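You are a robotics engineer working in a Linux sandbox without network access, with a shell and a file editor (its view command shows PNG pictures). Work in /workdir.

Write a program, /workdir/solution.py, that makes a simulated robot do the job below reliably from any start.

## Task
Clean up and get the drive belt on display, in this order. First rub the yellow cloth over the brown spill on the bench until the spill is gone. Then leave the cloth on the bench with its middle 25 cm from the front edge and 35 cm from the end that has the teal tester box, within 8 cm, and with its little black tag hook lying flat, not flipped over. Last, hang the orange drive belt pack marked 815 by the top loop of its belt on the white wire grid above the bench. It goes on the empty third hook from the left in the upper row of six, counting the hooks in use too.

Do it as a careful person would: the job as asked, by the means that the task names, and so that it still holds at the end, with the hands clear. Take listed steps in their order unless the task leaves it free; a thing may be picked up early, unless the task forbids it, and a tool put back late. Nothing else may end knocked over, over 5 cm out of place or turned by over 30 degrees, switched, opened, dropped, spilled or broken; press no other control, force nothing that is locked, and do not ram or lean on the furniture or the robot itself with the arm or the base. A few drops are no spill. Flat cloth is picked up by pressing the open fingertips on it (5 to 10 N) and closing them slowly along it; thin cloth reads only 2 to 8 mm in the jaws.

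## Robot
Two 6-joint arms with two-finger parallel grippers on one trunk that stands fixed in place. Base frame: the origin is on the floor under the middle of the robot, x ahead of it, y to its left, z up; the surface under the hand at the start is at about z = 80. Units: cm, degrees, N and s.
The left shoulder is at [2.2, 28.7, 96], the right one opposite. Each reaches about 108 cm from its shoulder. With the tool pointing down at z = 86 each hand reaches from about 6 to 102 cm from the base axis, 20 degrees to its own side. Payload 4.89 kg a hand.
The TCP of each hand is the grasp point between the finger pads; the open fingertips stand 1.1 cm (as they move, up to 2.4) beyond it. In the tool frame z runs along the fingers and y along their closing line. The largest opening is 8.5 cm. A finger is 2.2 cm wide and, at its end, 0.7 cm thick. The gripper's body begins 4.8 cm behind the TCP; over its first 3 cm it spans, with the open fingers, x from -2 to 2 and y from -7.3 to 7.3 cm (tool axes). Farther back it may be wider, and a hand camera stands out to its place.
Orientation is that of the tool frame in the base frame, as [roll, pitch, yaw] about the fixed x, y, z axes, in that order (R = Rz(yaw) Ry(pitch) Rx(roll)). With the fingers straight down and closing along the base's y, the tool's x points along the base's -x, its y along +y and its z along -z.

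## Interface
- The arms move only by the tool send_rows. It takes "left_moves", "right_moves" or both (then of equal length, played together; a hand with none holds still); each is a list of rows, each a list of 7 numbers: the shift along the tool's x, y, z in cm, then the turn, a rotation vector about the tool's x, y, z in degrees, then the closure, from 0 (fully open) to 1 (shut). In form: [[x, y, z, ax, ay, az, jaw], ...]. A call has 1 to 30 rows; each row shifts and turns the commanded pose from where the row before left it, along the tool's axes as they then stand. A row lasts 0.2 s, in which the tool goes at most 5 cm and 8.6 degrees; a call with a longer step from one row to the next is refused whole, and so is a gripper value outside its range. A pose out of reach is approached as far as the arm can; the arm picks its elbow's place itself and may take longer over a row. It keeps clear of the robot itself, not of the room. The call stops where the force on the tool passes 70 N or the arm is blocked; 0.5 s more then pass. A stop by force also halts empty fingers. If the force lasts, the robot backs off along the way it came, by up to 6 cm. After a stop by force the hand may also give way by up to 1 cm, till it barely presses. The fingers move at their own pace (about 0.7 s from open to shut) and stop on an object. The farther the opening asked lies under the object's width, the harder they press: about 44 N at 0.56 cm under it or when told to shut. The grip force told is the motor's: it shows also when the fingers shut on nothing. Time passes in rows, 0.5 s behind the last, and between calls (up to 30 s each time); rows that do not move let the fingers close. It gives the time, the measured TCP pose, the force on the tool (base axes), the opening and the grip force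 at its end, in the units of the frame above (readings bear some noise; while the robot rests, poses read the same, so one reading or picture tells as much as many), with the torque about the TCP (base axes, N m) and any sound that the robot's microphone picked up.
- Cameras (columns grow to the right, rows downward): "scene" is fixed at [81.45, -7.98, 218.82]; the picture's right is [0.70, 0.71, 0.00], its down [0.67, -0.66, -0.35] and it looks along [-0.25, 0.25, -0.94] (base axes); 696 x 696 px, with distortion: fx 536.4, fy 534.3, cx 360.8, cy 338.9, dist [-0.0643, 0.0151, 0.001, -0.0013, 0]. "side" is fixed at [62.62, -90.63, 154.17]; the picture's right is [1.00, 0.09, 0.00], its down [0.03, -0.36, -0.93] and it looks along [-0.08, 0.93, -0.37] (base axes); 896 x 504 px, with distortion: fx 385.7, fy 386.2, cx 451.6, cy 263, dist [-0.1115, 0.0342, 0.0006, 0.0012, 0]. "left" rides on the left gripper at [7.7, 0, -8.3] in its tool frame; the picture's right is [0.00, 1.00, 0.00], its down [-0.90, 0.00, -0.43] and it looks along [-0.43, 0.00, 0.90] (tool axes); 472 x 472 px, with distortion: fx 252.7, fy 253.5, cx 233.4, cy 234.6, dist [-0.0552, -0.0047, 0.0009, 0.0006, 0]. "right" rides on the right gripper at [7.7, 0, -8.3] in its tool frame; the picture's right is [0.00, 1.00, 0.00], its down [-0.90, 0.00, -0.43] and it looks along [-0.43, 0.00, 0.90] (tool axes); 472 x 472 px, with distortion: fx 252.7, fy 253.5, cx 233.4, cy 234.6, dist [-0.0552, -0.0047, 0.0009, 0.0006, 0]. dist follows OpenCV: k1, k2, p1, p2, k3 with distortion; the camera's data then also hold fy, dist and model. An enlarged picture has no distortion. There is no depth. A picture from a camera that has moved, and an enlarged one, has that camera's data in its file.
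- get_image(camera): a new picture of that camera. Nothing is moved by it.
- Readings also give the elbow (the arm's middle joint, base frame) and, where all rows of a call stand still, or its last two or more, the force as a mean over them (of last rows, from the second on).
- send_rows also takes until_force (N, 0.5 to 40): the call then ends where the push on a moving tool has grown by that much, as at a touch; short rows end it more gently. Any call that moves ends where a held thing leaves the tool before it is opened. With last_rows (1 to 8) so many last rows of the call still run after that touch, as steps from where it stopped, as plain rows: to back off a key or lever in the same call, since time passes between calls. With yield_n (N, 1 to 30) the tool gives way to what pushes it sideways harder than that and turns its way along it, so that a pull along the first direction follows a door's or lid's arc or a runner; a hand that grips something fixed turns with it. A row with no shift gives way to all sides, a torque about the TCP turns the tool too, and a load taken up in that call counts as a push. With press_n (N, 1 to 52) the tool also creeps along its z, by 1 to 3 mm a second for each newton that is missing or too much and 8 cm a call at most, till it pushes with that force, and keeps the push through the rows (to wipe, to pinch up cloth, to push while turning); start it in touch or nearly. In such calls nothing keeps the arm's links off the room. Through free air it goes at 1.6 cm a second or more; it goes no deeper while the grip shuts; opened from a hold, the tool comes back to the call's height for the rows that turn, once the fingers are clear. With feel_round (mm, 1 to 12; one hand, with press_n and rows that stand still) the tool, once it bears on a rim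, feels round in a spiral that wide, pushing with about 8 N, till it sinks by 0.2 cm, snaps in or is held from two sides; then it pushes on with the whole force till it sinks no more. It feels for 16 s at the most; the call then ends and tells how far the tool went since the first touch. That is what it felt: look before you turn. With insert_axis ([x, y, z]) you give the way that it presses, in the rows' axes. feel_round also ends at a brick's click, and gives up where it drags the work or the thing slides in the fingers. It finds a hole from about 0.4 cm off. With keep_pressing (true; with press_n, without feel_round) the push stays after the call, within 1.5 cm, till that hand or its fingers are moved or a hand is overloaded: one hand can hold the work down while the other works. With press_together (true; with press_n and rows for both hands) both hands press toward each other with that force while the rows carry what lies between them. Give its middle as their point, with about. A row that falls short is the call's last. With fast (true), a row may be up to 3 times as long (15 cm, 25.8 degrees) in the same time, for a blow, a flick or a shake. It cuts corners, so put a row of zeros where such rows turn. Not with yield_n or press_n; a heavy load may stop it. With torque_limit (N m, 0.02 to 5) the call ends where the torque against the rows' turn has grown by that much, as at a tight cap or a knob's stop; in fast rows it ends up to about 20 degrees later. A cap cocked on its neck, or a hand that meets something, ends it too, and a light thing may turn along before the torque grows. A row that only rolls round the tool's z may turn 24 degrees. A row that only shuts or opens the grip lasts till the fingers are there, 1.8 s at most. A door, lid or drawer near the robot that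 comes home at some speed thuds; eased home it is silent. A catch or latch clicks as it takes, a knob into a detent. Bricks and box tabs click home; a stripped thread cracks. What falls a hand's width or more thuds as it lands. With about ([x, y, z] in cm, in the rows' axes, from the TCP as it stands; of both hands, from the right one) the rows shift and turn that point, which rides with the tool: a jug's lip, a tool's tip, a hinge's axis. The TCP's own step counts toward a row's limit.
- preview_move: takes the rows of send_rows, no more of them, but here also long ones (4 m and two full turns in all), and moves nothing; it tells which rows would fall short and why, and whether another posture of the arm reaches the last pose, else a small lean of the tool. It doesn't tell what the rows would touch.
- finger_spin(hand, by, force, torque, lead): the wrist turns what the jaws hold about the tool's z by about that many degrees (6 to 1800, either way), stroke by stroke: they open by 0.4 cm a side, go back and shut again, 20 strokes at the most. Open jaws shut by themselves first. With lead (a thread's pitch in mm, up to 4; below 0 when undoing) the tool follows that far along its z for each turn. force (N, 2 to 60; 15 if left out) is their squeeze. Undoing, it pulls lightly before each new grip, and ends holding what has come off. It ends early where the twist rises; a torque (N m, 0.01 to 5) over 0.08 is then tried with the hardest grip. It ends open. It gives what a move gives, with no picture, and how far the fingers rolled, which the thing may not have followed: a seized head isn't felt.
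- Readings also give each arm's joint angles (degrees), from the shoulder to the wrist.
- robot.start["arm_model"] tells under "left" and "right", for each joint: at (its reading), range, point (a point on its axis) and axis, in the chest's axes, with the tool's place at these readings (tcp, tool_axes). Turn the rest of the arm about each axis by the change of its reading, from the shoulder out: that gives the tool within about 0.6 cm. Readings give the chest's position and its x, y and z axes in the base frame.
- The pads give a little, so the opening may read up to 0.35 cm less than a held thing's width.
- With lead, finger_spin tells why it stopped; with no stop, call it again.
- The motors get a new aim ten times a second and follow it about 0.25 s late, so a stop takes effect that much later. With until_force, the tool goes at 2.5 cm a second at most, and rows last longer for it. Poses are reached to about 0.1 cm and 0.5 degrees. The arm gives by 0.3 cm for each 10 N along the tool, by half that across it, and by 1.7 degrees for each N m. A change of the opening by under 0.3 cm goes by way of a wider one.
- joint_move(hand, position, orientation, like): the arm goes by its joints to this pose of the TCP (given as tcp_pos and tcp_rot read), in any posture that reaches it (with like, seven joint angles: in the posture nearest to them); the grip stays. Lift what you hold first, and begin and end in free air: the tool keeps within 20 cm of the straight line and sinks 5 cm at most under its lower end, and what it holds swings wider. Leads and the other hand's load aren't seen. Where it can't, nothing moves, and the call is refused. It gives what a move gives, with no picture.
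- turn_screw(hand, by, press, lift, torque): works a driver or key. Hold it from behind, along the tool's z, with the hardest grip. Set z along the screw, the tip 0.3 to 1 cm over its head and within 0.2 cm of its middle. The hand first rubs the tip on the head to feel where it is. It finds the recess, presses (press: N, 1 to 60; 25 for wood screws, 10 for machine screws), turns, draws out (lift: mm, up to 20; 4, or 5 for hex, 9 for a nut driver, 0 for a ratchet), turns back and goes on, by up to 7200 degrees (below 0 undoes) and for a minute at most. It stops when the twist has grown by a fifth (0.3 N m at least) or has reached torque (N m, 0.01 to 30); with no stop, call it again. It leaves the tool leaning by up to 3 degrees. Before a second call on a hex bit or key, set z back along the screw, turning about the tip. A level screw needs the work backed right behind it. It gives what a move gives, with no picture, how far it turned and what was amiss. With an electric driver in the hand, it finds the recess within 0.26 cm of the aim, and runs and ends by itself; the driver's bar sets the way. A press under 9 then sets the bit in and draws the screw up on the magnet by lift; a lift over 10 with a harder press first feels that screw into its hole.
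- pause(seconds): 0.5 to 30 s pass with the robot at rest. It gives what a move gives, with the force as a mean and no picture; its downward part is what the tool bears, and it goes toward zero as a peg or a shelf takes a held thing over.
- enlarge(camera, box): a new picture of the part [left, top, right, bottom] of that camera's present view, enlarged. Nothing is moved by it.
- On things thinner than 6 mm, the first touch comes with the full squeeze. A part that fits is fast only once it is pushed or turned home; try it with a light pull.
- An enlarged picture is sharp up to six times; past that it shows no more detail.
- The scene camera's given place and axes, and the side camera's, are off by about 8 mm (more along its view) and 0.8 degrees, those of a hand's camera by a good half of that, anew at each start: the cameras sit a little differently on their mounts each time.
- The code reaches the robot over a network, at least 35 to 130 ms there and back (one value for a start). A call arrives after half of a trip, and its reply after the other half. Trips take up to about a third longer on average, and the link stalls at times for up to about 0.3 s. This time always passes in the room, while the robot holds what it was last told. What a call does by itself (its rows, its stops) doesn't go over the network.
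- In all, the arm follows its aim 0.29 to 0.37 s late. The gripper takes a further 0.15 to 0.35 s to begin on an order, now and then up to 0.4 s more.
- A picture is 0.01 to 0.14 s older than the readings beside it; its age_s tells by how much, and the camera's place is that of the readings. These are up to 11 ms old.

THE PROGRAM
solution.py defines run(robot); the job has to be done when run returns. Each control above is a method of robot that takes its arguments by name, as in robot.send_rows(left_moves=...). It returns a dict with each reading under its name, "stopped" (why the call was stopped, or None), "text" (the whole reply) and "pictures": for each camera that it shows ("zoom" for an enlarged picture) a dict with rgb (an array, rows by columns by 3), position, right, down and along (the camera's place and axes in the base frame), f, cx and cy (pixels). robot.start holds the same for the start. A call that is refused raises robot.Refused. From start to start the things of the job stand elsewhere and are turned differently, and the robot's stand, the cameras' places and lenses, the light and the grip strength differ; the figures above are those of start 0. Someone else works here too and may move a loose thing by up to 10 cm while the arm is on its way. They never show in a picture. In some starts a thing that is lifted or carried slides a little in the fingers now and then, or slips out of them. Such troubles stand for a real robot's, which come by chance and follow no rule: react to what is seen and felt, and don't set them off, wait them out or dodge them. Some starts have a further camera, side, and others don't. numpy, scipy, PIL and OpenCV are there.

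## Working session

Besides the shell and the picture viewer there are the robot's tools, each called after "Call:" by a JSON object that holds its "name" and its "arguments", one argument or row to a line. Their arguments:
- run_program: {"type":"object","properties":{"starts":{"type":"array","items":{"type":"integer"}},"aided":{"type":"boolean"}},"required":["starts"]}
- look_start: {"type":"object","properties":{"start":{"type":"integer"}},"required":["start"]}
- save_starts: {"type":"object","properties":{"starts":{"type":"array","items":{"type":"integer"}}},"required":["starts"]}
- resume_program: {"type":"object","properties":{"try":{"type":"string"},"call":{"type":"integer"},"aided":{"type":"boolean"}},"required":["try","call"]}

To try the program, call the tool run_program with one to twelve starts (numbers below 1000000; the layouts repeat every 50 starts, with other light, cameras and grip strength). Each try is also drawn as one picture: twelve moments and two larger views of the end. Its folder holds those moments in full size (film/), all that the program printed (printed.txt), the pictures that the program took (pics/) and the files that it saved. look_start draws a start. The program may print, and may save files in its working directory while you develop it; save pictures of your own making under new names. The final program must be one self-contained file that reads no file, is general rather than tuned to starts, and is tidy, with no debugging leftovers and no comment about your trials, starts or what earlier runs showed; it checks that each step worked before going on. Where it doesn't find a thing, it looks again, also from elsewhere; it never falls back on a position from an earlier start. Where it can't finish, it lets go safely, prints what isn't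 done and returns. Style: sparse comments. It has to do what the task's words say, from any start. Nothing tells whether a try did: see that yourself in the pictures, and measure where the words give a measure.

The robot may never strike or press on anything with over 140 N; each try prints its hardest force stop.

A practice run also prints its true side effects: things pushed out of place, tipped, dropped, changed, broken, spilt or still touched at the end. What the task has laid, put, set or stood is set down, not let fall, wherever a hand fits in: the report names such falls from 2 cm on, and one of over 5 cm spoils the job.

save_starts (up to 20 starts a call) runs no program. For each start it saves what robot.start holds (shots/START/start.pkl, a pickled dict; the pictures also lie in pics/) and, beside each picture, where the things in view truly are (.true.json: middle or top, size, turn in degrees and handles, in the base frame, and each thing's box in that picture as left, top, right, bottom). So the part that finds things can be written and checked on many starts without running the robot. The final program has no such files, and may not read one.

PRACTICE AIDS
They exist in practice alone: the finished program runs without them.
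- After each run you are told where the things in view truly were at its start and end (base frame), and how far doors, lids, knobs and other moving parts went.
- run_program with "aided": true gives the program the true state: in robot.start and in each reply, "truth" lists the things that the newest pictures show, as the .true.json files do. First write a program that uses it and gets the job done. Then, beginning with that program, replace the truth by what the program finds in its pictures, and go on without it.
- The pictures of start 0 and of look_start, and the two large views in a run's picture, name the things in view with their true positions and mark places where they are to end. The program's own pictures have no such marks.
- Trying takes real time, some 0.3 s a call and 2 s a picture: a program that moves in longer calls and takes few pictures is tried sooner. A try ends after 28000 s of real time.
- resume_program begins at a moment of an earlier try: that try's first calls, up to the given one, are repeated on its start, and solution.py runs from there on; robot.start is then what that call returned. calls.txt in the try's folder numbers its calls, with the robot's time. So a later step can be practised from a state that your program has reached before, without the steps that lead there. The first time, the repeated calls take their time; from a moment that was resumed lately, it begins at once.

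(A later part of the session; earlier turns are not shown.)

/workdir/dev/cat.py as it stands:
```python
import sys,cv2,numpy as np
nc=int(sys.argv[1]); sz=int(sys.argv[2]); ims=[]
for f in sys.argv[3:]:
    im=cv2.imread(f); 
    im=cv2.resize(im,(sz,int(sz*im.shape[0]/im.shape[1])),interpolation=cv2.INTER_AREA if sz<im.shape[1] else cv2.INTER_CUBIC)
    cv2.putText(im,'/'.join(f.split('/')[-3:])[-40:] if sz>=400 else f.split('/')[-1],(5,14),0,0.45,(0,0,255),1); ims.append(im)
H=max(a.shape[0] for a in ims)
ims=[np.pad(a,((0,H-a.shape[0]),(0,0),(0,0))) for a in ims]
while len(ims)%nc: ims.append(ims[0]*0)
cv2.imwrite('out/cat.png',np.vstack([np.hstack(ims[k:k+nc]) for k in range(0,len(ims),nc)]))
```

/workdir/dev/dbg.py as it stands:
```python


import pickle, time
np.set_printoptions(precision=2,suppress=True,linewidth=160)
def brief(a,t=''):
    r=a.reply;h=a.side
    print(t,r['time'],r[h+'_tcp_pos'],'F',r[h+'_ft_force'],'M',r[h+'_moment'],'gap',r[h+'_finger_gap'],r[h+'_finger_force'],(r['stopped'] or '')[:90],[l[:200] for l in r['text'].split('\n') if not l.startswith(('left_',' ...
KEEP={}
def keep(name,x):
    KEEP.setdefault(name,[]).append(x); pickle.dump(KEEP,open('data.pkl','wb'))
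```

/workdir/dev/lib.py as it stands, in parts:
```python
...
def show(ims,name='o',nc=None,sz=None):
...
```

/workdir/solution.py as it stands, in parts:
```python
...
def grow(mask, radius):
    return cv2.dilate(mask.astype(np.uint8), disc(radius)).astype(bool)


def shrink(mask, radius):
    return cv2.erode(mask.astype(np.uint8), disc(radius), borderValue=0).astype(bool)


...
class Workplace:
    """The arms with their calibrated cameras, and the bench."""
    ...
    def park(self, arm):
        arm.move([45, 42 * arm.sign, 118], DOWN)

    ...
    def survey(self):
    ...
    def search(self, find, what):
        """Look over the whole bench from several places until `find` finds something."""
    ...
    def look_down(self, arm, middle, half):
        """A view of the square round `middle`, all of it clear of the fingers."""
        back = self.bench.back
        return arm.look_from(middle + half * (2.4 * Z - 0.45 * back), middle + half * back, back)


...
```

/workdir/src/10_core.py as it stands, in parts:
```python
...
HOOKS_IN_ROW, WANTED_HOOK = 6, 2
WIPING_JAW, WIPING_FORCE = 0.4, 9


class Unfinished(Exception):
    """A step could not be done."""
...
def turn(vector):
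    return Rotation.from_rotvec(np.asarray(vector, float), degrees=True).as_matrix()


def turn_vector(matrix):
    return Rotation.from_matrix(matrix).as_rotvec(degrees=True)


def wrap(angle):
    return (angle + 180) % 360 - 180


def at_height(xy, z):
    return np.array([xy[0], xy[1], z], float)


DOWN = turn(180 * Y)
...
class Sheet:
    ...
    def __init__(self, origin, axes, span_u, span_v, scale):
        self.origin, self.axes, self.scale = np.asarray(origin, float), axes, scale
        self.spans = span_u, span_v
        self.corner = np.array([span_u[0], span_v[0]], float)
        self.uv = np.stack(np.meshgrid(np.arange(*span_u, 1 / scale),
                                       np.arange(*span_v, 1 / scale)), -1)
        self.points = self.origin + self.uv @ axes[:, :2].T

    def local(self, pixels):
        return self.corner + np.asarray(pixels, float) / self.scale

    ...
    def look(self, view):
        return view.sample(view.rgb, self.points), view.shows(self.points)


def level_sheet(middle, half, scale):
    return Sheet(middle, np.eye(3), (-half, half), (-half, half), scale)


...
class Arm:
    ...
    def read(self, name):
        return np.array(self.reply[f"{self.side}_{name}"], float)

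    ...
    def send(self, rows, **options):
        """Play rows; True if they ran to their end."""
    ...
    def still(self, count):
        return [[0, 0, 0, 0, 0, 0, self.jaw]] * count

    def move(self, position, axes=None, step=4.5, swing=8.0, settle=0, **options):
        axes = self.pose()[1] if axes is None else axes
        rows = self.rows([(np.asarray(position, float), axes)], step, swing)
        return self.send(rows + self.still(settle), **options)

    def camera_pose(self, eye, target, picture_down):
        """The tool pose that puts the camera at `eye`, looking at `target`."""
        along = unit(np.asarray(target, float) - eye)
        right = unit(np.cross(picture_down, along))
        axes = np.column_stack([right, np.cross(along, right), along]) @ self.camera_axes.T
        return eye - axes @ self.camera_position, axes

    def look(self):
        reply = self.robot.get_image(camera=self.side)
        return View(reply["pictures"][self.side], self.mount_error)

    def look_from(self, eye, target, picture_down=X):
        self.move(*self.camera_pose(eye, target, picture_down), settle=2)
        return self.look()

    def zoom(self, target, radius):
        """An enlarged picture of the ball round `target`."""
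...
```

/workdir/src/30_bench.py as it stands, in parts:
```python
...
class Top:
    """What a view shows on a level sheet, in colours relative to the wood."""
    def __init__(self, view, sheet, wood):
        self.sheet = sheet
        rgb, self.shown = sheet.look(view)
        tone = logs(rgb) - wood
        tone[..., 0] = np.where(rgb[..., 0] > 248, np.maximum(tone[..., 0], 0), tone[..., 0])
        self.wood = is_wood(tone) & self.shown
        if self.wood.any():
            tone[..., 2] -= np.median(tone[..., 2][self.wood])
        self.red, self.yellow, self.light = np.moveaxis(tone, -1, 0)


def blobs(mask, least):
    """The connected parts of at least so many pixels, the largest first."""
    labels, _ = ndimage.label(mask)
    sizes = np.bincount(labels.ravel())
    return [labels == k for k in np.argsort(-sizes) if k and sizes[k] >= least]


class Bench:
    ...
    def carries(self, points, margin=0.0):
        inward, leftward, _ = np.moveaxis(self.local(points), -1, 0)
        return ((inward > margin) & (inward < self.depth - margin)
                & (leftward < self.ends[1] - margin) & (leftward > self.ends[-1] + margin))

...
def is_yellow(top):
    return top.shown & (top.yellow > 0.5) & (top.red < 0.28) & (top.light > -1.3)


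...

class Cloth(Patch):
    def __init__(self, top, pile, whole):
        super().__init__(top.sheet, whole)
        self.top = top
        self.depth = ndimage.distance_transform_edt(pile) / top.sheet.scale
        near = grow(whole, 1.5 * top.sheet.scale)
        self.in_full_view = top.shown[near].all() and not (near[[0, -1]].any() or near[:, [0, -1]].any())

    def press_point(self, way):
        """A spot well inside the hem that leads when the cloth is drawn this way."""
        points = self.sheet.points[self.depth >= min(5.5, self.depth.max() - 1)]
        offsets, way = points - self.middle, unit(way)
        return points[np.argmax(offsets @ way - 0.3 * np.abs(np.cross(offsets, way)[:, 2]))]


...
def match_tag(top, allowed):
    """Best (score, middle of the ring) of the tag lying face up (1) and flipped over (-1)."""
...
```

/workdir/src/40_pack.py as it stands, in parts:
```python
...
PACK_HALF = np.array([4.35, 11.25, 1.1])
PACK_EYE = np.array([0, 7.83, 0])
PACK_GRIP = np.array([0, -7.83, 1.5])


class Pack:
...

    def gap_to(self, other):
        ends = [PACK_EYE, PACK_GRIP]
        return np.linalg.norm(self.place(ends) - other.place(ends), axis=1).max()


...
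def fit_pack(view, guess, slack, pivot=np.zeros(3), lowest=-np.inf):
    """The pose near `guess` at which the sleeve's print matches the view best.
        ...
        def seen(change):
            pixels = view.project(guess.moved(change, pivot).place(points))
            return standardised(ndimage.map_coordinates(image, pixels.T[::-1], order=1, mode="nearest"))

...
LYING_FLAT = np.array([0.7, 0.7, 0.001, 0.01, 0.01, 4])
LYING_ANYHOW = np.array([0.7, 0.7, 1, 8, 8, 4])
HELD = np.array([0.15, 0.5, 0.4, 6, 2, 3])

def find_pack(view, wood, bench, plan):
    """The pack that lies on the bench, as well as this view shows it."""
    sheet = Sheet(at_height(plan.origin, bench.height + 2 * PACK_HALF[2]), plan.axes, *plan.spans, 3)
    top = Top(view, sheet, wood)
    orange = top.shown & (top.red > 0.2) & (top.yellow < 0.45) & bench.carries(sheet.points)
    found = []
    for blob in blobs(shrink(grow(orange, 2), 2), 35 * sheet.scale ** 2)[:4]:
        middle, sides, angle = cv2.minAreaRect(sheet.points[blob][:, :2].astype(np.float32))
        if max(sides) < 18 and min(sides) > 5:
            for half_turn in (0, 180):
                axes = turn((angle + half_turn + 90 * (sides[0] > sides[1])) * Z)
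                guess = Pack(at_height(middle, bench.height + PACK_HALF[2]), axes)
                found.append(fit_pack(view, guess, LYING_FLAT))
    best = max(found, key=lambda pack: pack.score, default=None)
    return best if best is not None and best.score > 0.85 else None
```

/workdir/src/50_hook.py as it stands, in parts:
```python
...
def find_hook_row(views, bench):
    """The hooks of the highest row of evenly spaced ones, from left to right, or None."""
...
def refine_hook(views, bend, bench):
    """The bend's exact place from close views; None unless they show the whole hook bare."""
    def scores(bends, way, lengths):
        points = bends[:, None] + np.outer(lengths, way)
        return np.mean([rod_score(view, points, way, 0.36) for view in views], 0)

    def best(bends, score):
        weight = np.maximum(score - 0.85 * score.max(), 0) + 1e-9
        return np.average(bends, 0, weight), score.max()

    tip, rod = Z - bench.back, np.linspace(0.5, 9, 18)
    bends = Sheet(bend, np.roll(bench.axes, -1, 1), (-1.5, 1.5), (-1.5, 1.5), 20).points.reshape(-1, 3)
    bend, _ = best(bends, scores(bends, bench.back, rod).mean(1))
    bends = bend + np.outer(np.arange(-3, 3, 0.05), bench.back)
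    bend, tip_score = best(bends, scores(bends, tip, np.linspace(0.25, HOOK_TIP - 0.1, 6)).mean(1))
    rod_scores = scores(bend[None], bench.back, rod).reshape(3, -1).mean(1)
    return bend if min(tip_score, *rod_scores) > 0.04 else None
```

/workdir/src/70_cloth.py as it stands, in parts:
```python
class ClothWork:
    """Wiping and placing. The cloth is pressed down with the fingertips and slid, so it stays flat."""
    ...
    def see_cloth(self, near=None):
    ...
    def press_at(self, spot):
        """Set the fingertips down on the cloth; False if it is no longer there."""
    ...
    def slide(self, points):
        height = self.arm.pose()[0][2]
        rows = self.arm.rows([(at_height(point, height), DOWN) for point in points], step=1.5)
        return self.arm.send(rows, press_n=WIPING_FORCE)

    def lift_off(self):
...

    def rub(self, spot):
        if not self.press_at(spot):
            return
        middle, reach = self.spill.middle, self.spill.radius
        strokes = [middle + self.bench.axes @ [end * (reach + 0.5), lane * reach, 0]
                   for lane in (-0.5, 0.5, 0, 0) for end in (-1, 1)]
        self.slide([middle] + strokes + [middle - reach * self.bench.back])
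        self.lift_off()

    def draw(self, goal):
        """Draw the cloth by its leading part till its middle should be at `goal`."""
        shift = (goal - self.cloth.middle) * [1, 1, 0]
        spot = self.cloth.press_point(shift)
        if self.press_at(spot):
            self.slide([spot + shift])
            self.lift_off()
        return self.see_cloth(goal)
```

```bash
cd /workdir; python - <<'E'
s=open('/workdir/src/30_bench.py').read()
s=s.replace('''        self.sheet = sheet
        rgb, self.shown = sheet.look(view)''','''        self.view, self.sheet = view, sheet
        rgb, self.shown = sheet.look(view)''')
s=s.replace('''class Cloth(Patch):''','''def spill_left(top, spill):
    """The area round the spill's place that is still browner than the wood, and the share hidden."""
    scale = top.sheet.scale
    bare = top.shown & ~grow(is_yellow(top), 1.8 * scale) & (top.light > -1.2)
    distance = np.linalg.norm(top.sheet.points - spill.middle, axis=-1)
    red = cv2.GaussianBlur(top.red, (0, 0), 0.3 * scale)
    stained = red - np.median(red[top.wood]) > 0.05
    near = distance < spill.radius + 4
    return np.sum(stained & bare & near) / scale ** 2, 1 - bare[distance < spill.radius].mean()


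class Cloth(Patch):''')
open('/workdir/src/30_bench.py','w').write(s)

s=open('/workdir/src/40_pack.py').read()
a=s.index('def find_pack')
s=s[:a]+'''def find_pack(top, bench):
    """The pack that lies on the bench, as well as this view shows it."""
    sheet, eye = top.sheet, top.view.position
    orange = top.shown & (top.red > 0.2) & (top.yellow < 0.45) & bench.carries(sheet.points, -4)
    found = []
    for blob in blobs(shrink(grow(orange, 2), 2), 35 * sheet.scale ** 2)[:4]:
        face = sheet.points[blob]
        face += (eye - face) * 2 * PACK_HALF[2] / (eye[2] - bench.height)
        middle, sides, angle = cv2.minAreaRect(face[:, :2].astype(np.float32))
        if max(sides) < 19 and min(sides) > 5:
            for half_turn in (0, 180):
                axes = turn((angle + half_turn + 90 * (sides[0] > sides[1])) * Z)
                guess = Pack(at_height(middle, bench.height + PACK_HALF[2]), axes)
                found.append(fit_lying(top.view, guess, bench))
    best = max(found, key=lambda pack: pack.score, default=None)
    return best if best is not None and best.score > PACK_SEEN else None
'''
s=s.replace('''def find_pack(top''','''def fit_lying(view, guess, bench):
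    """The pack flat on the bench, unless a raised or leaning one fits clearly better."""
    heading = np.degrees(np.arctan2(guess.axes[1, 0], guess.axes[0, 0]))
    level = Pack(at_height(guess.middle, bench.height + PACK_HALF[2]), turn(heading * Z))
    flat = fit_pack(view, level, LYING_FLAT)
    free = fit_pack(view, flat if flat.score > PACK_SEEN else guess, LYING_ANYHOW)
    return free if 1 - free.score < 0.7 * (1 - flat.score) else flat


def find_pack(top''')
s=s.replace("PACK_GRIP = np.array([0, -7.83, 1.5])\n","PACK_GRIP = np.array([0, -7.83, 1.5])\nPACK_SEEN = 0.88\n")
s=s.replace('''    def gap_to(self, other):''','''    def within(self, position, axes):
        """The same pack in the frame that has this pose."""
        return Pack(axes.T @ (self.middle - position), axes.T @ self.axes)

    def carried(self, position, axes):
        """The reverse of `within`."""
        return Pack(position + axes @ self.middle, axes @ self.axes)

    def gap_to(self, other):''')
open('/workdir/src/40_pack.py','w').write(s)

s=open('/workdir/src/50_hook.py').read()
s=s.replace("    return bend if min(tip_score, *rod_scores) > 0.04 else None","    shaded_underside = 0.06 * Z\n    return bend + shaded_underside if min(tip_score, *rod_scores) > 0.04 else None")
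open('/workdir/src/50_hook.py','w').write(s)

s=open('/workdir/src/10_core.py').read()
s=s.replace("        self.spans = span_u, span_v\n","")
open('/workdir/src/10_core.py','w').write(s)

s=open('/workdir/src/70_cloth.py').read()
s=s.replace('''                   for lane in (-0.5, 0.5, 0, 0) for end in (-1, 1)]''','''                   for lane in (-0.5, 0.5, -0.2, 0.2, 0) for end in (-1, 1)]''')
s=s.replace('''    def rub(self, spot):
        if not self.press_at(spot):
            return
        middle, reach = self.spill.middle, self.spill.radius
''','''    def press_leading(self, way_from):
        """Press on the part of the cloth that leads in its way; returns that spot and the way."""
        for _ in range(4):
            way = way_from(self.cloth.middle) * [1, 1, 0]
            spot = self.cloth.press_point(way)
            if self.press_at(spot):
                return spot, way
            self.see_cloth()
        raise Unfinished("the cloth could not be pressed")

    def rub(self):
        middle, reach = self.spill.middle, self.spill.radius
        self.press_leading(lambda cloth: middle - cloth)
''')
s=s.replace('''        self.slide([middle] + strokes + [middle - reach * self.bench.back])
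        self.lift_off()
''','''        self.slide([middle] + strokes + [middle - reach * self.bench.back])
        self.lift_off()
        self.see_cloth(middle + 8 * self.bench.back)
''')
a=s.index('    def draw(self, goal):')
s=s[:a]+'''    def draw(self, goal):
        spot, way = self.press_leading(lambda cloth: goal - cloth)
        self.slide([spot + way])
        self.lift_off()
        self.see_cloth(goal)

    def miss(self):
        return np.linalg.norm((self.cloth.middle - self.goal)[:2])

    def bring_to_goal(self):
        """The last pull is toward the robot, so that the tag trails out from under the hem."""
        inward = -self.place.tester_end * self.bench.left
        self.draw(self.goal + 4.5 * self.bench.back + 3.5 * inward)
        for _ in range(4):
            self.draw(self.goal - 1.5 * self.bench.back + inward)
            if self.miss() < 4:
                return
        if self.miss() > 6:
            raise Unfinished("the cloth could not be brought to its place")

    def spill_gone(self):
        view = self.place.look_down(self.arm, self.spill.middle, 12)
        top = Top(view, level_sheet(self.spill.middle, 14, 8), self.arm.wood)
        area, hidden = spill_left(top, self.spill)
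        print(f"spill: {area:.1f} of {self.spill.area:.0f} cm2 left, {hidden:.0%} of its place hidden")
        return area < 1.5 and hidden < 0.7

    def tag_side(self):
        """1 if the tag lies flat as it should, -1 if it is flipped over, 0 if it isn't seen."""
        top = self.cloth.top
        near = grow(self.cloth.mask, 5 * top.sheet.scale) & shrink(top.shown, 2 * top.sheet.scale)
        _, self.tag = max(match_tag(top, near).values(), key=lambda item: item[0])
        self.place.look_down(self.arm, self.tag, 10)
        close = Top(self.arm.zoom(self.tag, 7), level_sheet(self.tag, 6, 10), self.arm.wood)
        found = match_tag(close, np.linalg.norm(close.sheet.uv, axis=-1) < 1.5)
        side = max(found, key=lambda hand: found[hand][0])
        print(f"tag: fits {found[1][0]:.2f} face up, {found[-1][0]:.2f} flipped")
        return side if found[side][0] > max(0.7, found[-side][0] + 0.04) else 0

    def wipe(self):
        self.see_cloth()
        for _ in range(4):
            self.rub()
            self.bring_to_goal()
            if self.spill_gone():
                return
        raise Unfinished("the spill does not come off")

    def leave(self):
        for _ in range(3):
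            side = self.tag_side()
            if side == 1:
                break
            self.bring_to_goal()
        print(f"cloth: {self.miss():.1f} cm from its place")
        self.place.park(self.arm)
'''
open('/workdir/src/70_cloth.py','w').write(s)
E
cat > src/80_hang.py <<'E'


class Slipped(Exception):
    """The pack is no longer in the fingers."""


class PackWork:
    """Hanging. One hand grips the belt between its two lower loops; the other one watches."""

    def __init__(self, place):
        self.place, self.bench = place, place.bench
        self.bend = self.find_hook()
        sign = 1 if self.bend[1] > 0 else -1
        self.arm, self.watcher = place.arms[sign], place.arms[-sign]
        self.heading = 0.0
        self.held = None
        found = [pack for pack in map(self.find, place.tops) if pack is not None]
        self.pack = max(found, key=lambda pack: pack.score, default=None)

    def find(self, top):
        return find_pack(top, self.bench)

    def find_hook(self):
        bench, views = self.bench, []
        middle = np.mean(list(bench.ends.values()))
        for rise in (0, -8, 6):
            for sign, arm in self.place.arms.items():
                for aside, height in ((25, 42), (8, 36)):
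                    eye = bench.place(bench.depth - 52, middle + sign * aside, height + rise)
                    target = bench.place(bench.depth, middle + 0.7 * sign * aside, 70)
                    views.append(arm.look_from(eye, target, Z))
                self.place.park(arm)
            row = find_hook_row(views, bench)
            bend = None if row is None else self.inspect_hook(row[WANTED_HOOK], rise / 2)
            if bend is not None:
                return bend
        raise Unfinished("the empty third hook of the upper row was not found")

    def inspect_hook(self, bend, rise):
        views = []
        for sign, arm in self.place.arms.items():
            for offset in ([-24, 16 * sign, -10 + rise], [-22, 5 * sign, -16 + rise]):
                arm.move(*arm.camera_pose(bend + self.bench.axes @ offset, bend + 2 * Z, Z), settle=2)
                views.append(arm.zoom(bend + 4 * self.bench.back, 7))
            arm.move(arm.pose()[0] - 15 * self.bench.back)
            self.place.park(arm)
        return refine_hook(views, bend, self.bench)

    # -- picking up

    def swivel(self, position, heading):
        """Fingers down; the turn goes in two halves, the way that the wrist's range allows."""
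        start = self.arm.pose()[0]
        for share in (0.5, 1.0):
            axes = turn((self.heading + share * (heading - self.heading)) * Z) @ DOWN
            self.arm.move(start + share * (position - start), axes)
        self.heading = heading

    def grasp_pose(self, above, ahead=0.0):
        """Tool position, axes and heading for the fingers to enter the two lower loops."""
        position = self.pack.place(PACK_GRIP + [0, ahead - 0.5, above])
        u, v, w = self.pack.axes.T
        wanted = np.degrees(np.arctan2(v[1], v[0]))
        reach = position - SHOULDER * [1, self.arm.sign, 1]
        bearing = np.degrees(np.arctan2(reach[1], reach[0]))
        heading = bearing + np.clip(wrap(wanted - bearing), -WRIST_RANGE, WRIST_RANGE)
        return position, turn(wrap(heading - wanted) * w) @ -np.column_stack([v, u, w]), heading

    def hover(self):
        """Come down over the loops, looking on the way; False if the pack has to be sought again."""
        arm = self.arm
        position, _, heading = self.grasp_pose(17)
        self.swivel(position, heading)
        arm.send(arm.still(2))
        pack = fit_lying(arm.zoom(self.pack.middle, 12), self.pack, self.bench)
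        for _ in range(4):
            if pack.score < PACK_SEEN:
                return False
            self.pack = pack
            position, axes, heading = self.grasp_pose(4.5)
            if abs(heading - self.heading) > 90:
                self.swivel(position + 12 * Z, heading)
            arm.move(position, axes, settle=2)
            pack = fit_lying(arm.look(), self.pack, self.bench)
            if pack.score > PACK_SEEN and pack.gap_to(self.pack) < 0.4:
                return True
        return False

    def grasp(self):
        arm = self.arm
        arm.jaw = LOOP_JAW
        arm.move(*self.grasp_pose(3.5)[:2], settle=3)
        if arm.move(*self.grasp_pose(0)[:2], step=0.5, until_force=5):
            arm.move(*self.grasp_pose(0, ahead=0.6)[:2], step=0.3, until_force=5)
            arm.jaw = 1.0
            arm.send(arm.still(3))
            if self.holding():
                axes = -np.eye(3)[:, [1, 0, 2]]
                self.held = Pack(-axes @ PACK_GRIP, axes)
                return True
        self.let_go()
        return False

    def holding(self):
        return 1.6 < self.arm.read("finger_gap") < 2.7

    def let_go(self):
        """Open inside the loops and draw the fingers straight out."""
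        arm = self.arm
        arm.jaw, self.held = LOOP_JAW, None
        arm.send(arm.still(4))
        position, axes = arm.pose()
        clear = position + 0.3 * axes[:, 0]
        arm.send(arm.rows([(clear, axes), (clear - 5 * axes[:, 2], axes)], step=0.8))
        arm.move(clear - 16 * axes[:, 2], axes)
        arm.jaw = 0.0

    def pick_up(self):
        for _ in range(6):
            if self.pack is None:
                self.withdraw()
                self.pack = self.place.search(self.find, "the belt pack")
            if self.hover() and self.grasp():
                return
            near = at_height(self.pack.middle, self.bench.height)
            self.swivel(at_height(self.arm.pose()[0], self.bench.height + 25), 0.0)
            view = self.place.look_down(self.arm, near, 20)
            self.pack = self.find(Top(view, level_sheet(near, 35, 3), self.arm.wood))
        raise Unfinished("the belt pack could not be picked up")

    def withdraw(self):
        for arm in (self.watcher, self.arm):
            position = arm.pose()[0]
            inward = min(self.bench.local(position)[0], 30)
            goal = self.bench.place(inward, self.bench.local(position)[1])
            goal = at_height(goal, max(position[2], self.bench.height + 25))
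            if arm is self.arm and self.heading:
                self.swivel(goal, 0.0)
            else:
                arm.move(goal)
            self.place.park(arm)

    # -- carrying and hanging

    def check_hold(self):
        if not self.holding():
            raise Slipped

    def pose_for(self, along, above, lean):
        """The tool pose that puts the pack's eye so far along and above the rod, leaning in."""
        axes = turn(lean * self.bench.left) @ np.column_stack([-self.bench.left, Z, -self.bench.back])
        tool_axes = axes @ self.held.axes.T
        eye = self.bend + self.bench.axes @ [along, 0, above]
        return eye - tool_axes @ self.held.place(PACK_EYE), tool_axes

    def follow(self, stations, **options):
        """Lead the pack through these stations; False if it meets something."""
        step, swing = (0.4, 2.0) if options else (3.5, 6.0)
        rows = self.arm.rows([self.pose_for(*station) for station in stations], step, swing)
        arrived = self.arm.send(rows + self.arm.still(1), **options)
        self.check_hold()
        return arrived

    def watch(self):
        """Measure how the pack sits in the fingers; returns its eye's place from the bend."""
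        pose = self.arm.pose()
        guess = self.held.carried(*pose)
        for slack in (HELD, 2.5 * HELD):
            view = self.watcher.zoom(guess.place([0, 3, 0]), 9)
            pack = fit_pack(view, guess, slack, PACK_GRIP, lowest=-2)
            if pack.score > PACK_SEEN:
                self.held = pack.within(*pose)
                return (pack.place(PACK_EYE) - self.bend) @ self.bench.axes
        return None

    def aim(self, station):
        for _ in range(4):
            self.follow([station])
            eye = self.watch()
            if eye is None:
                return False
            if np.linalg.norm((eye - [station[0], 0, station[1]]) * [0.5, 0.5, 1]) < 0.13:
                break
        return True

    def carry_to_hook(self):
        arm, bench = self.arm, self.bench
        arm.move(at_height(arm.pose()[0], bench.height + 18), step=2.5)
        self.check_hold()
        self.swivel(at_height(self.bend - 45 * bench.back, bench.height + 20), 0.0)
        self.check_hold()
        self.follow([(-40, -8, 0)])
        eye = self.bend + bench.axes @ [-30, 26 * self.watcher.sign, -12]
        position, axes = self.watcher.camera_pose(eye, self.bend, Z)
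        self.watcher.move(position - bench.axes @ [15, -12 * self.watcher.sign, 8], axes)
        self.watcher.move(position, axes, settle=2)

    def thread(self):
        """Lead the eye over the upturned tip and along the rod; True once the rod bears it."""
        way_in = [(-3, 1.85, 25), (-2, 1.4, 25), (0, 0.24, 25), (0.5, 0.08, 15), (1.3, 0, 0)]
        self.follow([(-7, 3, 25)])
        if self.watch() is None or not self.aim(way_in[0]):
            return False
        for count in range(2, len(way_in) + 1):
            if not self.follow([way_in[count - 1]], until_force=5):
                break
        eye = self.watch()
        if eye is not None and eye[0] > 0.3 and np.abs(eye[1:]).max() < 0.8:
            self.follow([(4.5, 0, 0)], until_force=5)
            eye = self.watch()
            if eye is not None and eye[0] > 2 and np.abs(eye[1:]).max() < 0.9:
                self.follow([(eye[0], -0.8, 0)], until_force=3)
                return True
        self.follow(way_in[count - 2::-1], until_force=10)
        self.follow([(-7, 3, 25)])
        return False

    def hangs(self, near):
        guess = Pack(near.middle, near.axes)
        for _ in range(3):
            pack = fit_pack(self.watcher.zoom(guess.middle, 12), guess, HELD * [3, 1, 3, 1, 3, 1], PACK_EYE)
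            eye = (pack.place(PACK_EYE) - self.bend) @ self.bench.axes
            print(f"pack: fits {pack.score:.2f}, its eye at {np.round(eye, 1)} cm from the hook's bend")
            if pack.score > PACK_SEEN:
                return eye[0] > 0 and abs(eye[1]) < 1.3 and -1.2 < eye[2] < 0.2
            self.watcher.move(self.watcher.pose()[0] - 4 * self.bench.back, settle=3)
        return False

    def put_down(self):
        arm = self.arm
        self.follow([(-40, -8, 0)])
        self.place.park(self.watcher)
        arm.move(at_height(self.bend - 45 * self.bench.back, self.bench.height + 20), DOWN)
        position, axes, heading = self.grasp_pose(10)
        self.swivel(position, heading)
        arm.move(*self.grasp_pose(-0.5)[:2], step=0.5, until_force=4)
        self.let_go()

    def hang(self):
        for _ in range(5):
            try:
                self.pick_up()
                self.carry_to_hook()
                if not any(self.thread() for _ in range(3)):
                    self.put_down()
                    continue
                last_seen = self.held.carried(*self.arm.pose())
                self.let_go()
                if self.hangs(last_seen):
                    return self.withdraw()
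            except Slipped:
                print("the pack slipped out of the fingers")
                self.let_go()
            self.pack = None
        raise Unfinished("the belt pack could not be hung")
E
cat > src/90_run.py <<'E'


def run(robot):
    place = Workplace(robot)
    place.survey()
    cloth = ClothWork(place)
    cloth.wipe()
    cloth.leave()
    PackWork(place).hang()
    print("done")
E
python - <<'E'
s=open('/workdir/src/10_core.py').read()
s=s.replace("WIPING_JAW, WIPING_FORCE = 0.4, 9\n","WIPING_JAW, WIPING_FORCE = 0.4, 9\nLOOP_JAW = 0.58\nSHOULDER, WRIST_RANGE = np.array([2.2, 28.7, 96]), 173\n")
open('/workdir/src/10_core.py','w').write(s)
E
cat > dev/log.py <<'E'


import time as _t, pickle
np.set_printoptions(precision=2,suppress=True,linewidth=170)
_T0=_t.time()
def _spy(cls,name,show=lambda r:r):
    f=getattr(cls,name)
    def g(self,*a,**k):
        r=f(self,*a,**k); print(f'  [{_t.time()-_T0:.0f}] {name}',*[x for x in a if isinstance(x,(tuple,list,float,int))],'->',show(self,r) if show.__code__.co_argcount==2 else r); return r
    setattr(cls,name,g)
_send=Arm.send
def _s(self,rows,**o):
    r=_send(self,rows,**o); t=self.reply; h=self.side
    extra=[l[:170] for l in t['text'].split('\n') if not l.startswith(('left_','right_','chest','time','stopped')) and 'allow a turn' not in l and l.strip()]
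    if extra or (t['stopped'] and not ('as much as was asked' in t['stopped'] and o.get('until_force')==4)):
        print('    !',t['time'],h,t[h+'_tcp_pos'],'F',t[h+'_ft_force'],'gap',t[h+'_finger_gap'],(t['stopped'] or '')[:90],extra or '')
    return r
Arm.send=_s
_spy(Workplace,'calibrate_camera',lambda s,r:r)
_spy(Workplace,'survey',lambda s,r:(s.bench.origin,s.bench.back,round(s.bench.depth,1),np.array(list(s.bench.ends.values())),s.tester_end))
_spy(ClothWork,'see_cloth',lambda s,r:(r.middle,round(r.area)))
_spy(ClothWork,'press_at')
_spy(PackWork,'find_hook')
_spy(PackWork,'hover',lambda s,r:(r,s.pack.middle,turn_vector(s.pack.axes),round(s.pack.score,3)))
_spy(PackWork,'grasp',lambda s,r:(r,s.arm.read('finger_gap'),s.arm.read('finger_force')))
_spy(PackWork,'watch',lambda s,r:(r,'held',s.held.place(PACK_GRIP),turn_vector(-np.eye(3)[:,[1,0,2]].T@s.held.axes),s.arm.read('ft_force')))
_spy(PackWork,'thread')
E
cat src/*.py dev/log.py > solution.py; python -c "import solution"
```

```text
(no output)
```

Call:
{"name": "run_program", "arguments": {
  "starts": [2],
  "aided": true
}}

```text
start 2: the program crashed; ended at 402 s after 232 calls; force stops 1, the hardest at 110 N; side effects: none; picture: runs/014_start2/film.png
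truly, at the start (base frame, cm): microfibre cloth middle [69.0, -11.0, 80.5]; bench top top [65.0, 15.0, 80.0], turned -180.0 degrees; 815 drive belt pack middle [59.9, 28.0, 81.1], turned -1.0 degrees; third upper bench hook top [98.0, 22.5, 143.0], turned -90.0 degrees
truly, at the end (base frame, cm): microfibre cloth middle [50.4, -27.1, 80.6]; bench top top [65.0, 15.0, 80.0], turned -180.0 degrees; 815 drive belt pack middle [92.2, 22.5, 135.3], turned -92.0 degrees; third upper bench hook top [98.0, 22.5, 143.0], turned -90.0 degrees; front brake pad pack middle [56.7, 45.7, 80.5], turned -87.0 degrees; indicator bulb middle [65.0, -47.6, 83.2], turned -180.0 degrees; indicator bulb middle [65.0, -51.1, 83.2], turned -180.0 degrees; cloth hook middle [60.9, -42.7, 80.2], turned -50.0 degrees; blackened bulb middle [65.0, -54.6, 83.2], turned -180.0 degrees; bearing pack middle [55.9, 60.9, 80.6], turned -93.0 degrees; bulb rack middle [65.0, -53.0, 81.2], turned 180.0 degrees
truly, parts that move: plugs drawer slides from 0 (shut) to 330 (open) mm: 0 at the start, 0 to 0 on the way, 0 at the end; sundries drawer slides from 0 (shut) to 330 (open) mm: 0 at the start, 0 to 0 on the way, 0 at the end; tester power switch turns from -12 (shut) to 12 (open) degrees: -12 at the start, -12 to -12 on the way, -12 at the end; test button slides from 0 (shut) to 4 (open) mm: -0 at the start, -0 to -0 on the way, -0 at the end; degreaser spray bottle trigger turns from 0 (shut) to 20 (open) degrees: -0 at the start, -0 to -0 on the way, -0 at the end
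46, 45.7, 128.87] F [0.8, 0.0, -0.8] gap 8.53  ['stops so far: 1, the hardest at 110 N']
    ! 372.5 left [45.07, 41.88, 117.91] F [0.9, -0.6, -0.2] gap 8.53  ['stops so far: 1, the hardest at 110 N']
    ! 375.1 right [56.17, -17.5, 130.39] F [0.1, 0.1, -0.2] gap 8.5  ['stops so far: 1, the hardest at 110 N']
    ! 377.6 right [62.24, -30.17, 131.4] F [-0.6, 0.0, -0.8] gap 8.5  ['stops so far: 1, the hardest at 110 N']
    ! 379.8 right [56.58, -45.44, 128.92] F [0.3, -0.1, 0.0] gap 8.5  ['stops so far: 1, the hardest at 110 N']
    ! 381.7 right [44.83, -41.94, 117.82] F [-0.1, 0.1, -0.1] gap 8.5  ['stops so far: 1, the hardest at 110 N']
    ! 382.6 left [44.99, 41.93, 117.97] F [-1.2, 0.0, -0.1] gap 8.53  ['stops so far: 1, the hardest at 110 N']
    ! 383.6 right [45.01, -42.08, 118.02] F [-0.9, -0.4, -0.6] gap 8.5  ['stops so far: 1, the hardest at 110 N']
    ! 385.7 left [46.81, 26.96, 129.78] F [0.1, -0.7, -0.1] gap 8.53  ['stops so far: 1, the hardest at 110 N']
    ! 388.2 left [53.7, 38.92, 130.58] F [-0.7, 0.3, -0.4] gap 8.53  ['stops so far: 1, the hardest at 110 N']
    ! 390.7 left [47.13, 55.0, 128.38] F [-0.3, -0.1, 0.3] gap 8.53  ['stops so far: 1, the hardest at 110 N']
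    ! 392.6 left [44.92, 41.93, 117.85] F [1.1, 0.1, 0.2] gap 8.53  ['stops so far: 1, the hardest at 110 N']
    ! 394.8 right [46.74, -26.74, 129.71] F [-0.4, -0.2, 1.2] gap 8.5  ['stops so far: 1, the hardest at 110 N']
    ! 397.2 right [53.81, -38.83, 130.58] F [0.1, 0.7, 1.3] gap 8.5  ['stops so far: 1, the hardest at 110 N']
    ! 399.7 right [47.09, -54.93, 128.45] F [0.5, -0.3, -0.4] gap 8.5  ['stops so far: 1, the hardest at 110 N']
    ! 401.6 right [44.91, -42.07, 117.88] F [-0.1, 0.1, -0.2] gap 8.5  ['stops so far: 1, the hardest at 110 N']
Traceback (most recent call last):
  File "solution.py", line 1127, in run
    PackWork(place).hang()
    ~~~~~~~~~~~~~~~~~~~~^^
  File "solution.py", line 1105, in hang
    self.pick_up()
    ~~~~~~~~~~~~^^
  File "solution.py", line 985, in pick_up
    self.pack = self.place.search(self.find, "the belt pack")
                ~~~~~~~~~~~~~~~~~^^^^^^^^^^^^^^^^^^^^^^^^^^^^
  File "solution.py", line 726, in search
    raise Unfinished(f"{what} was not found")
<run_path>.Unfinished: the belt pack was not found
```

```bash
cd /workdir; grep -v "gap 8.5.*stops so far" runs/014_start2/printed.txt | cut -c1-260 | head -70
```

```text
  [22] calibrate_camera -> 79.98115769183501
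  [46] calibrate_camera -> 79.95317150244247
  [77] survey -> (array([24.99,  0.01, 79.97]), array([ 1.,  0., -0.]), np.float64(80.0), array([ 94.98, -65.02]), -1)
  [81] see_cloth -> (array([ 69.56, -11.73,  80.37]), 735)
  [96] press_at -> True
  [156] see_cloth -> (array([50.85, -6.14, 80.37]), 722)
  [171] press_at -> True
  [190] see_cloth -> (array([ 55.57, -25.1 ,  80.37]), 667)
  [205] press_at -> True
  [218] see_cloth -> (array([ 50.91, -28.05,  80.37]), 728)
spill: 0.0 of 33 cm2 left, 0% of its place hidden
tag: fits 0.73 face up, 0.62 flipped
cloth: 2.1 cm from its place
  [289] find_hook -> [ 92.91  22.53 142.76]
  [314] hover -> (True, array([59.87, 28.02, 81.07]), array([-0. ,  0. , -0.9]), np.float64(0.991))
  [324] grasp -> (True, array(2.06), array(20.7))
the pack slipped out of the fingers
  [361] hover -> (True, array([60.13, 20.4 , 81.07]), array([-0.  ,  0.  , -2.22]), np.float64(0.994))
  [370] grasp -> (True, array(2.09), array(20.7))
    ! 253.1 left [53.77, 17.58, 99.06] F [1.1, 0.4, -0.4] gap 0.0  ['heard: thud']
    ! 253.9 left [53.78, 17.59, 99.01] F [-0.7, 1.2, -0.1] gap 0.0 stopped in row 1 (left hand): the held thing left the tool; the commanded pose is now the  
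the pack slipped out of the fingers
  [408] hover -> (True, array([59.62, 22.51, 81.07]), array([ -0.  ,   0.  , -37.35]), np.float64(0.992))
  [415] grasp -> (True, array(2.07), array(20.9))
  [445] watch -> (array([-7.04, -0.13,  2.95]), 'held', array([ 0.1 ,  0.21, -0.06]), array([ 0.38, -0.24, -0.17]), array([-1. ,  1.3, -1.3]))
  [451] watch -> (array([-2.98, -0.09,  1.82]), 'held', array([ 0.06,  0.19, -0.02]), array([ 0.43, -0.24, -0.19]), array([ 0.3, -0.2, -1.4]))
  [474] watch -> (array([1.69, 0.1 , 0.06]), 'held', array([-0.04,  0.2 ,  0.03]), array([-0.83, -0.01, -0.07]), array([-0.6, -0.4, -2.5]))
  [482] watch -> (array([ 4.54, -0.01,  0.05]), 'held', array([-0.04,  0.23,  0.05]), array([-0.78, -0.11, -0.03]), array([ 0.5, -0.8, -1.8]))
    ! 324.3 left [95.82, 22.31, 126.64] F [1.0, 0.0, -0.1] gap 2.07 stopped in row 4 (left hand): the force on the tool changed by as much as was asked; the c 
  [485] thread -> True
    ! 330.0 left [83.25, 23.1, 128.82] F [-1.4, 0.3, 1.7] gap 3.61 stopped in row 3 (left hand): the force on the tool passed its limit at 110 N (the reading ['stops so far: 1, the hardest at 110 N']
pack: fits 0.99, its eye at [-0.  -0.3  0. ] cm from the hook's bend
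Traceback (most recent call last):
  File "solution.py", line 1127, in run
    PackWork(place).hang()
    ~~~~~~~~~~~~~~~~~~~~^^
  File "solution.py", line 1105, in hang
    self.pick_up()
    ~~~~~~~~~~~~^^
  File "solution.py", line 985, in pick_up
    self.pack = self.place.search(self.find, "the belt pack")
                ~~~~~~~~~~~~~~~~~^^^^^^^^^^^^^^^^^^^^^^^^^^^^
  File "solution.py", line 726, in search
    raise Unfinished(f"{what} was not found")
<run_path>.Unfinished: the belt pack was not found
```

View /workdir/runs/014_start2/film.png

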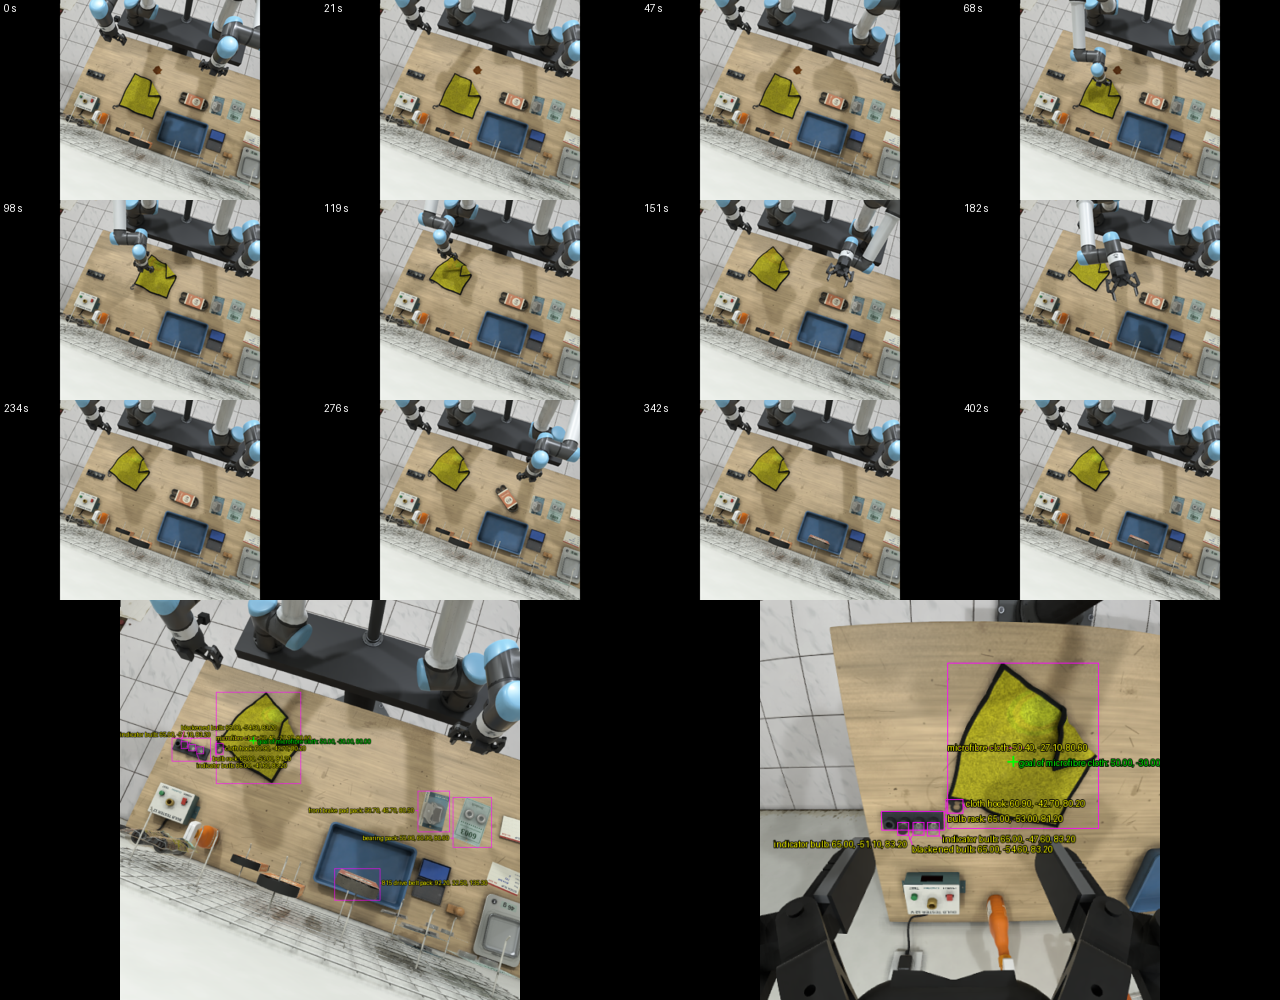

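```bash
cd /workdir; awk '$2>205 && $2<335' runs/014_start2/calls.txt | tr '\n' ';'; echo; ls runs/014_start2/pics/*.png | xargs -n1 basename | tr '\n' ' '
```

```text
107 206.8 s send_rows;108 208.0 s send_rows;109 209.9 s send_rows;110 212.1 s send_rows;111 214.3 s send_rows;112 216.6 s send_rows;113 218.0 s send_rows;114 218.9 s send_rows;115 219.9 s send_rows;116 221.8 s send_rows;117 223.8 s send_rows;118 225.8 s send_rows;119 226.7 s send_rows;120 227.7 s send_rows;121 230.0 s send_rows;122 230.2 s get_image;123 233.6 s send_rows;124 235.5 s send_rows;125 237.5 s send_rows;126 238.7 s send_rows;127 238.8 s enlarge;128 241.3 s send_rows;129 241.4 s get_image;130 243.5 s send_rows;131 245.9 s send_rows;132 247.2 s send_rows;133 249.0 s send_rows;134 251.2 s send_rows;135 253.1 s send_rows;136 253.9 s send_rows;137 256.1 s send_rows;138 258.5 s send_rows;139 259.8 s send_rows;140 260.8 s send_rows;141 261.7 s send_rows;142 263.5 s send_rows;143 265.4 s send_rows;144 266.4 s send_rows;145 267.3 s send_rows;146 269.7 s send_rows;147 269.8 s get_image;148 274.1 s send_rows;149 275.8 s send_rows;150 277.4 s send_rows;151 278.5 s send_rows;152 278.7 s enlarge;153 281.4 s send_rows;154 281.6 s get_image;155 283.8 s send_rows;156 286.1 s send_rows;157 287.3 s send_rows;158 289.0 s send_rows;159 291.2 s send_rows;160 292.8 s send_rows;161 294.4 s send_rows;162 298.6 s send_rows;163 301.7 s send_rows;164 303.9 s send_rows;165 306.7 s send_rows;166 306.8 s enlarge;167 308.9 s send_rows;168 309.0 s enlarge;169 311.0 s send_rows;170 313.2 s send_rows;171 315.7 s send_rows;172 319.3 s send_rows;173 319.4 s enlarge;174 322.3 s send_rows;175 322.5 s enlarge;176 324.3 s send_rows;177 326.3 s send_rows;178 328.6 s send_rows;179 330.0 s send_rows;180 330.1 s enlarge;181 332.1 s send_rows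;
000_left.png 000_right.png 000_scene.png 000_side.png 005_left.png 007_left.png 010_left.png 012_left.png 016_right.png 019_right.png 021_right.png 024_right.png 028_left.png 030_left.png 033_left.png 036_right.png 039_right.png 041_right.png 045_right.png 048_right.png 062_right.png 066_right.png 076_right.png 080_right.png 090_right.png 092_right.png 095_right.png 096_zoom.png 099_left.png 102_left.png 105_right.png 108_right.png 112_zoom.png 114_zoom.png 119_zoom.png 121_zoom.png 128_zoom.png 130_left.png 149_left.png 155_zoom.png 157_left.png 177_left.png 183_zoom.png 185_left.png 199_zoom.png 201_zoom.png 206_zoom.png 208_zoom.png 214_zoom.png 223_left.png 225_left.png 227_left.png 230_right.png 232_right.png 234_right.png 240_left.png 242_left.png 244_left.png 247_right.png 249_right.png 251_right.png 257_left.png 259_left.png 261_left.png 264_right.png 266_right.png 268_right.png 
```

```bash
cd /workdir; cat > dev/tail_rel.py <<'E'
def run(robot):
    st=robot.start
    print(st.keys(), list(st.get('pictures',{})))
    pics={h:robot.get_image(camera=h)['pictures'][h] for h in ('left','right')}
    robot.start=dict(st,pictures=pics)
    L,R=Arm(robot,'left'),Arm(robot,'right')
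    def tr():
        p,A=L.pose()
        R.zoom(p,6)
        t=[t for t in robot.get_image(camera='left')['truth'] if '815' in t['name']][0]
        print('     ',t['centre'],t['yaw'],t.get('tilt'))
    brief(L,'start'); tr()
    L.jaw=0.58; L.send(L.still(4)); brief(L,'open'); tr()
    p,A=L.pose(); p=p+0.3*A[:,0]
    L.move(p,A); brief(L,'low'); tr()
    for k in (0.8,1.6,2.4,4):
        L.move(p-k*A[:,2],A,step=0.8,until_force=8); brief(L,'back'); tr()
E
cat src/10_core.py dev/dbg.py dev/tail_rel.py > solution.py; python dev/cat.py 3 500 runs/014_start2/pics/{199,201,206,208,214}_zoom.png runs/014_start2/pics/096_zoom.png
```

```text
(no output)
```

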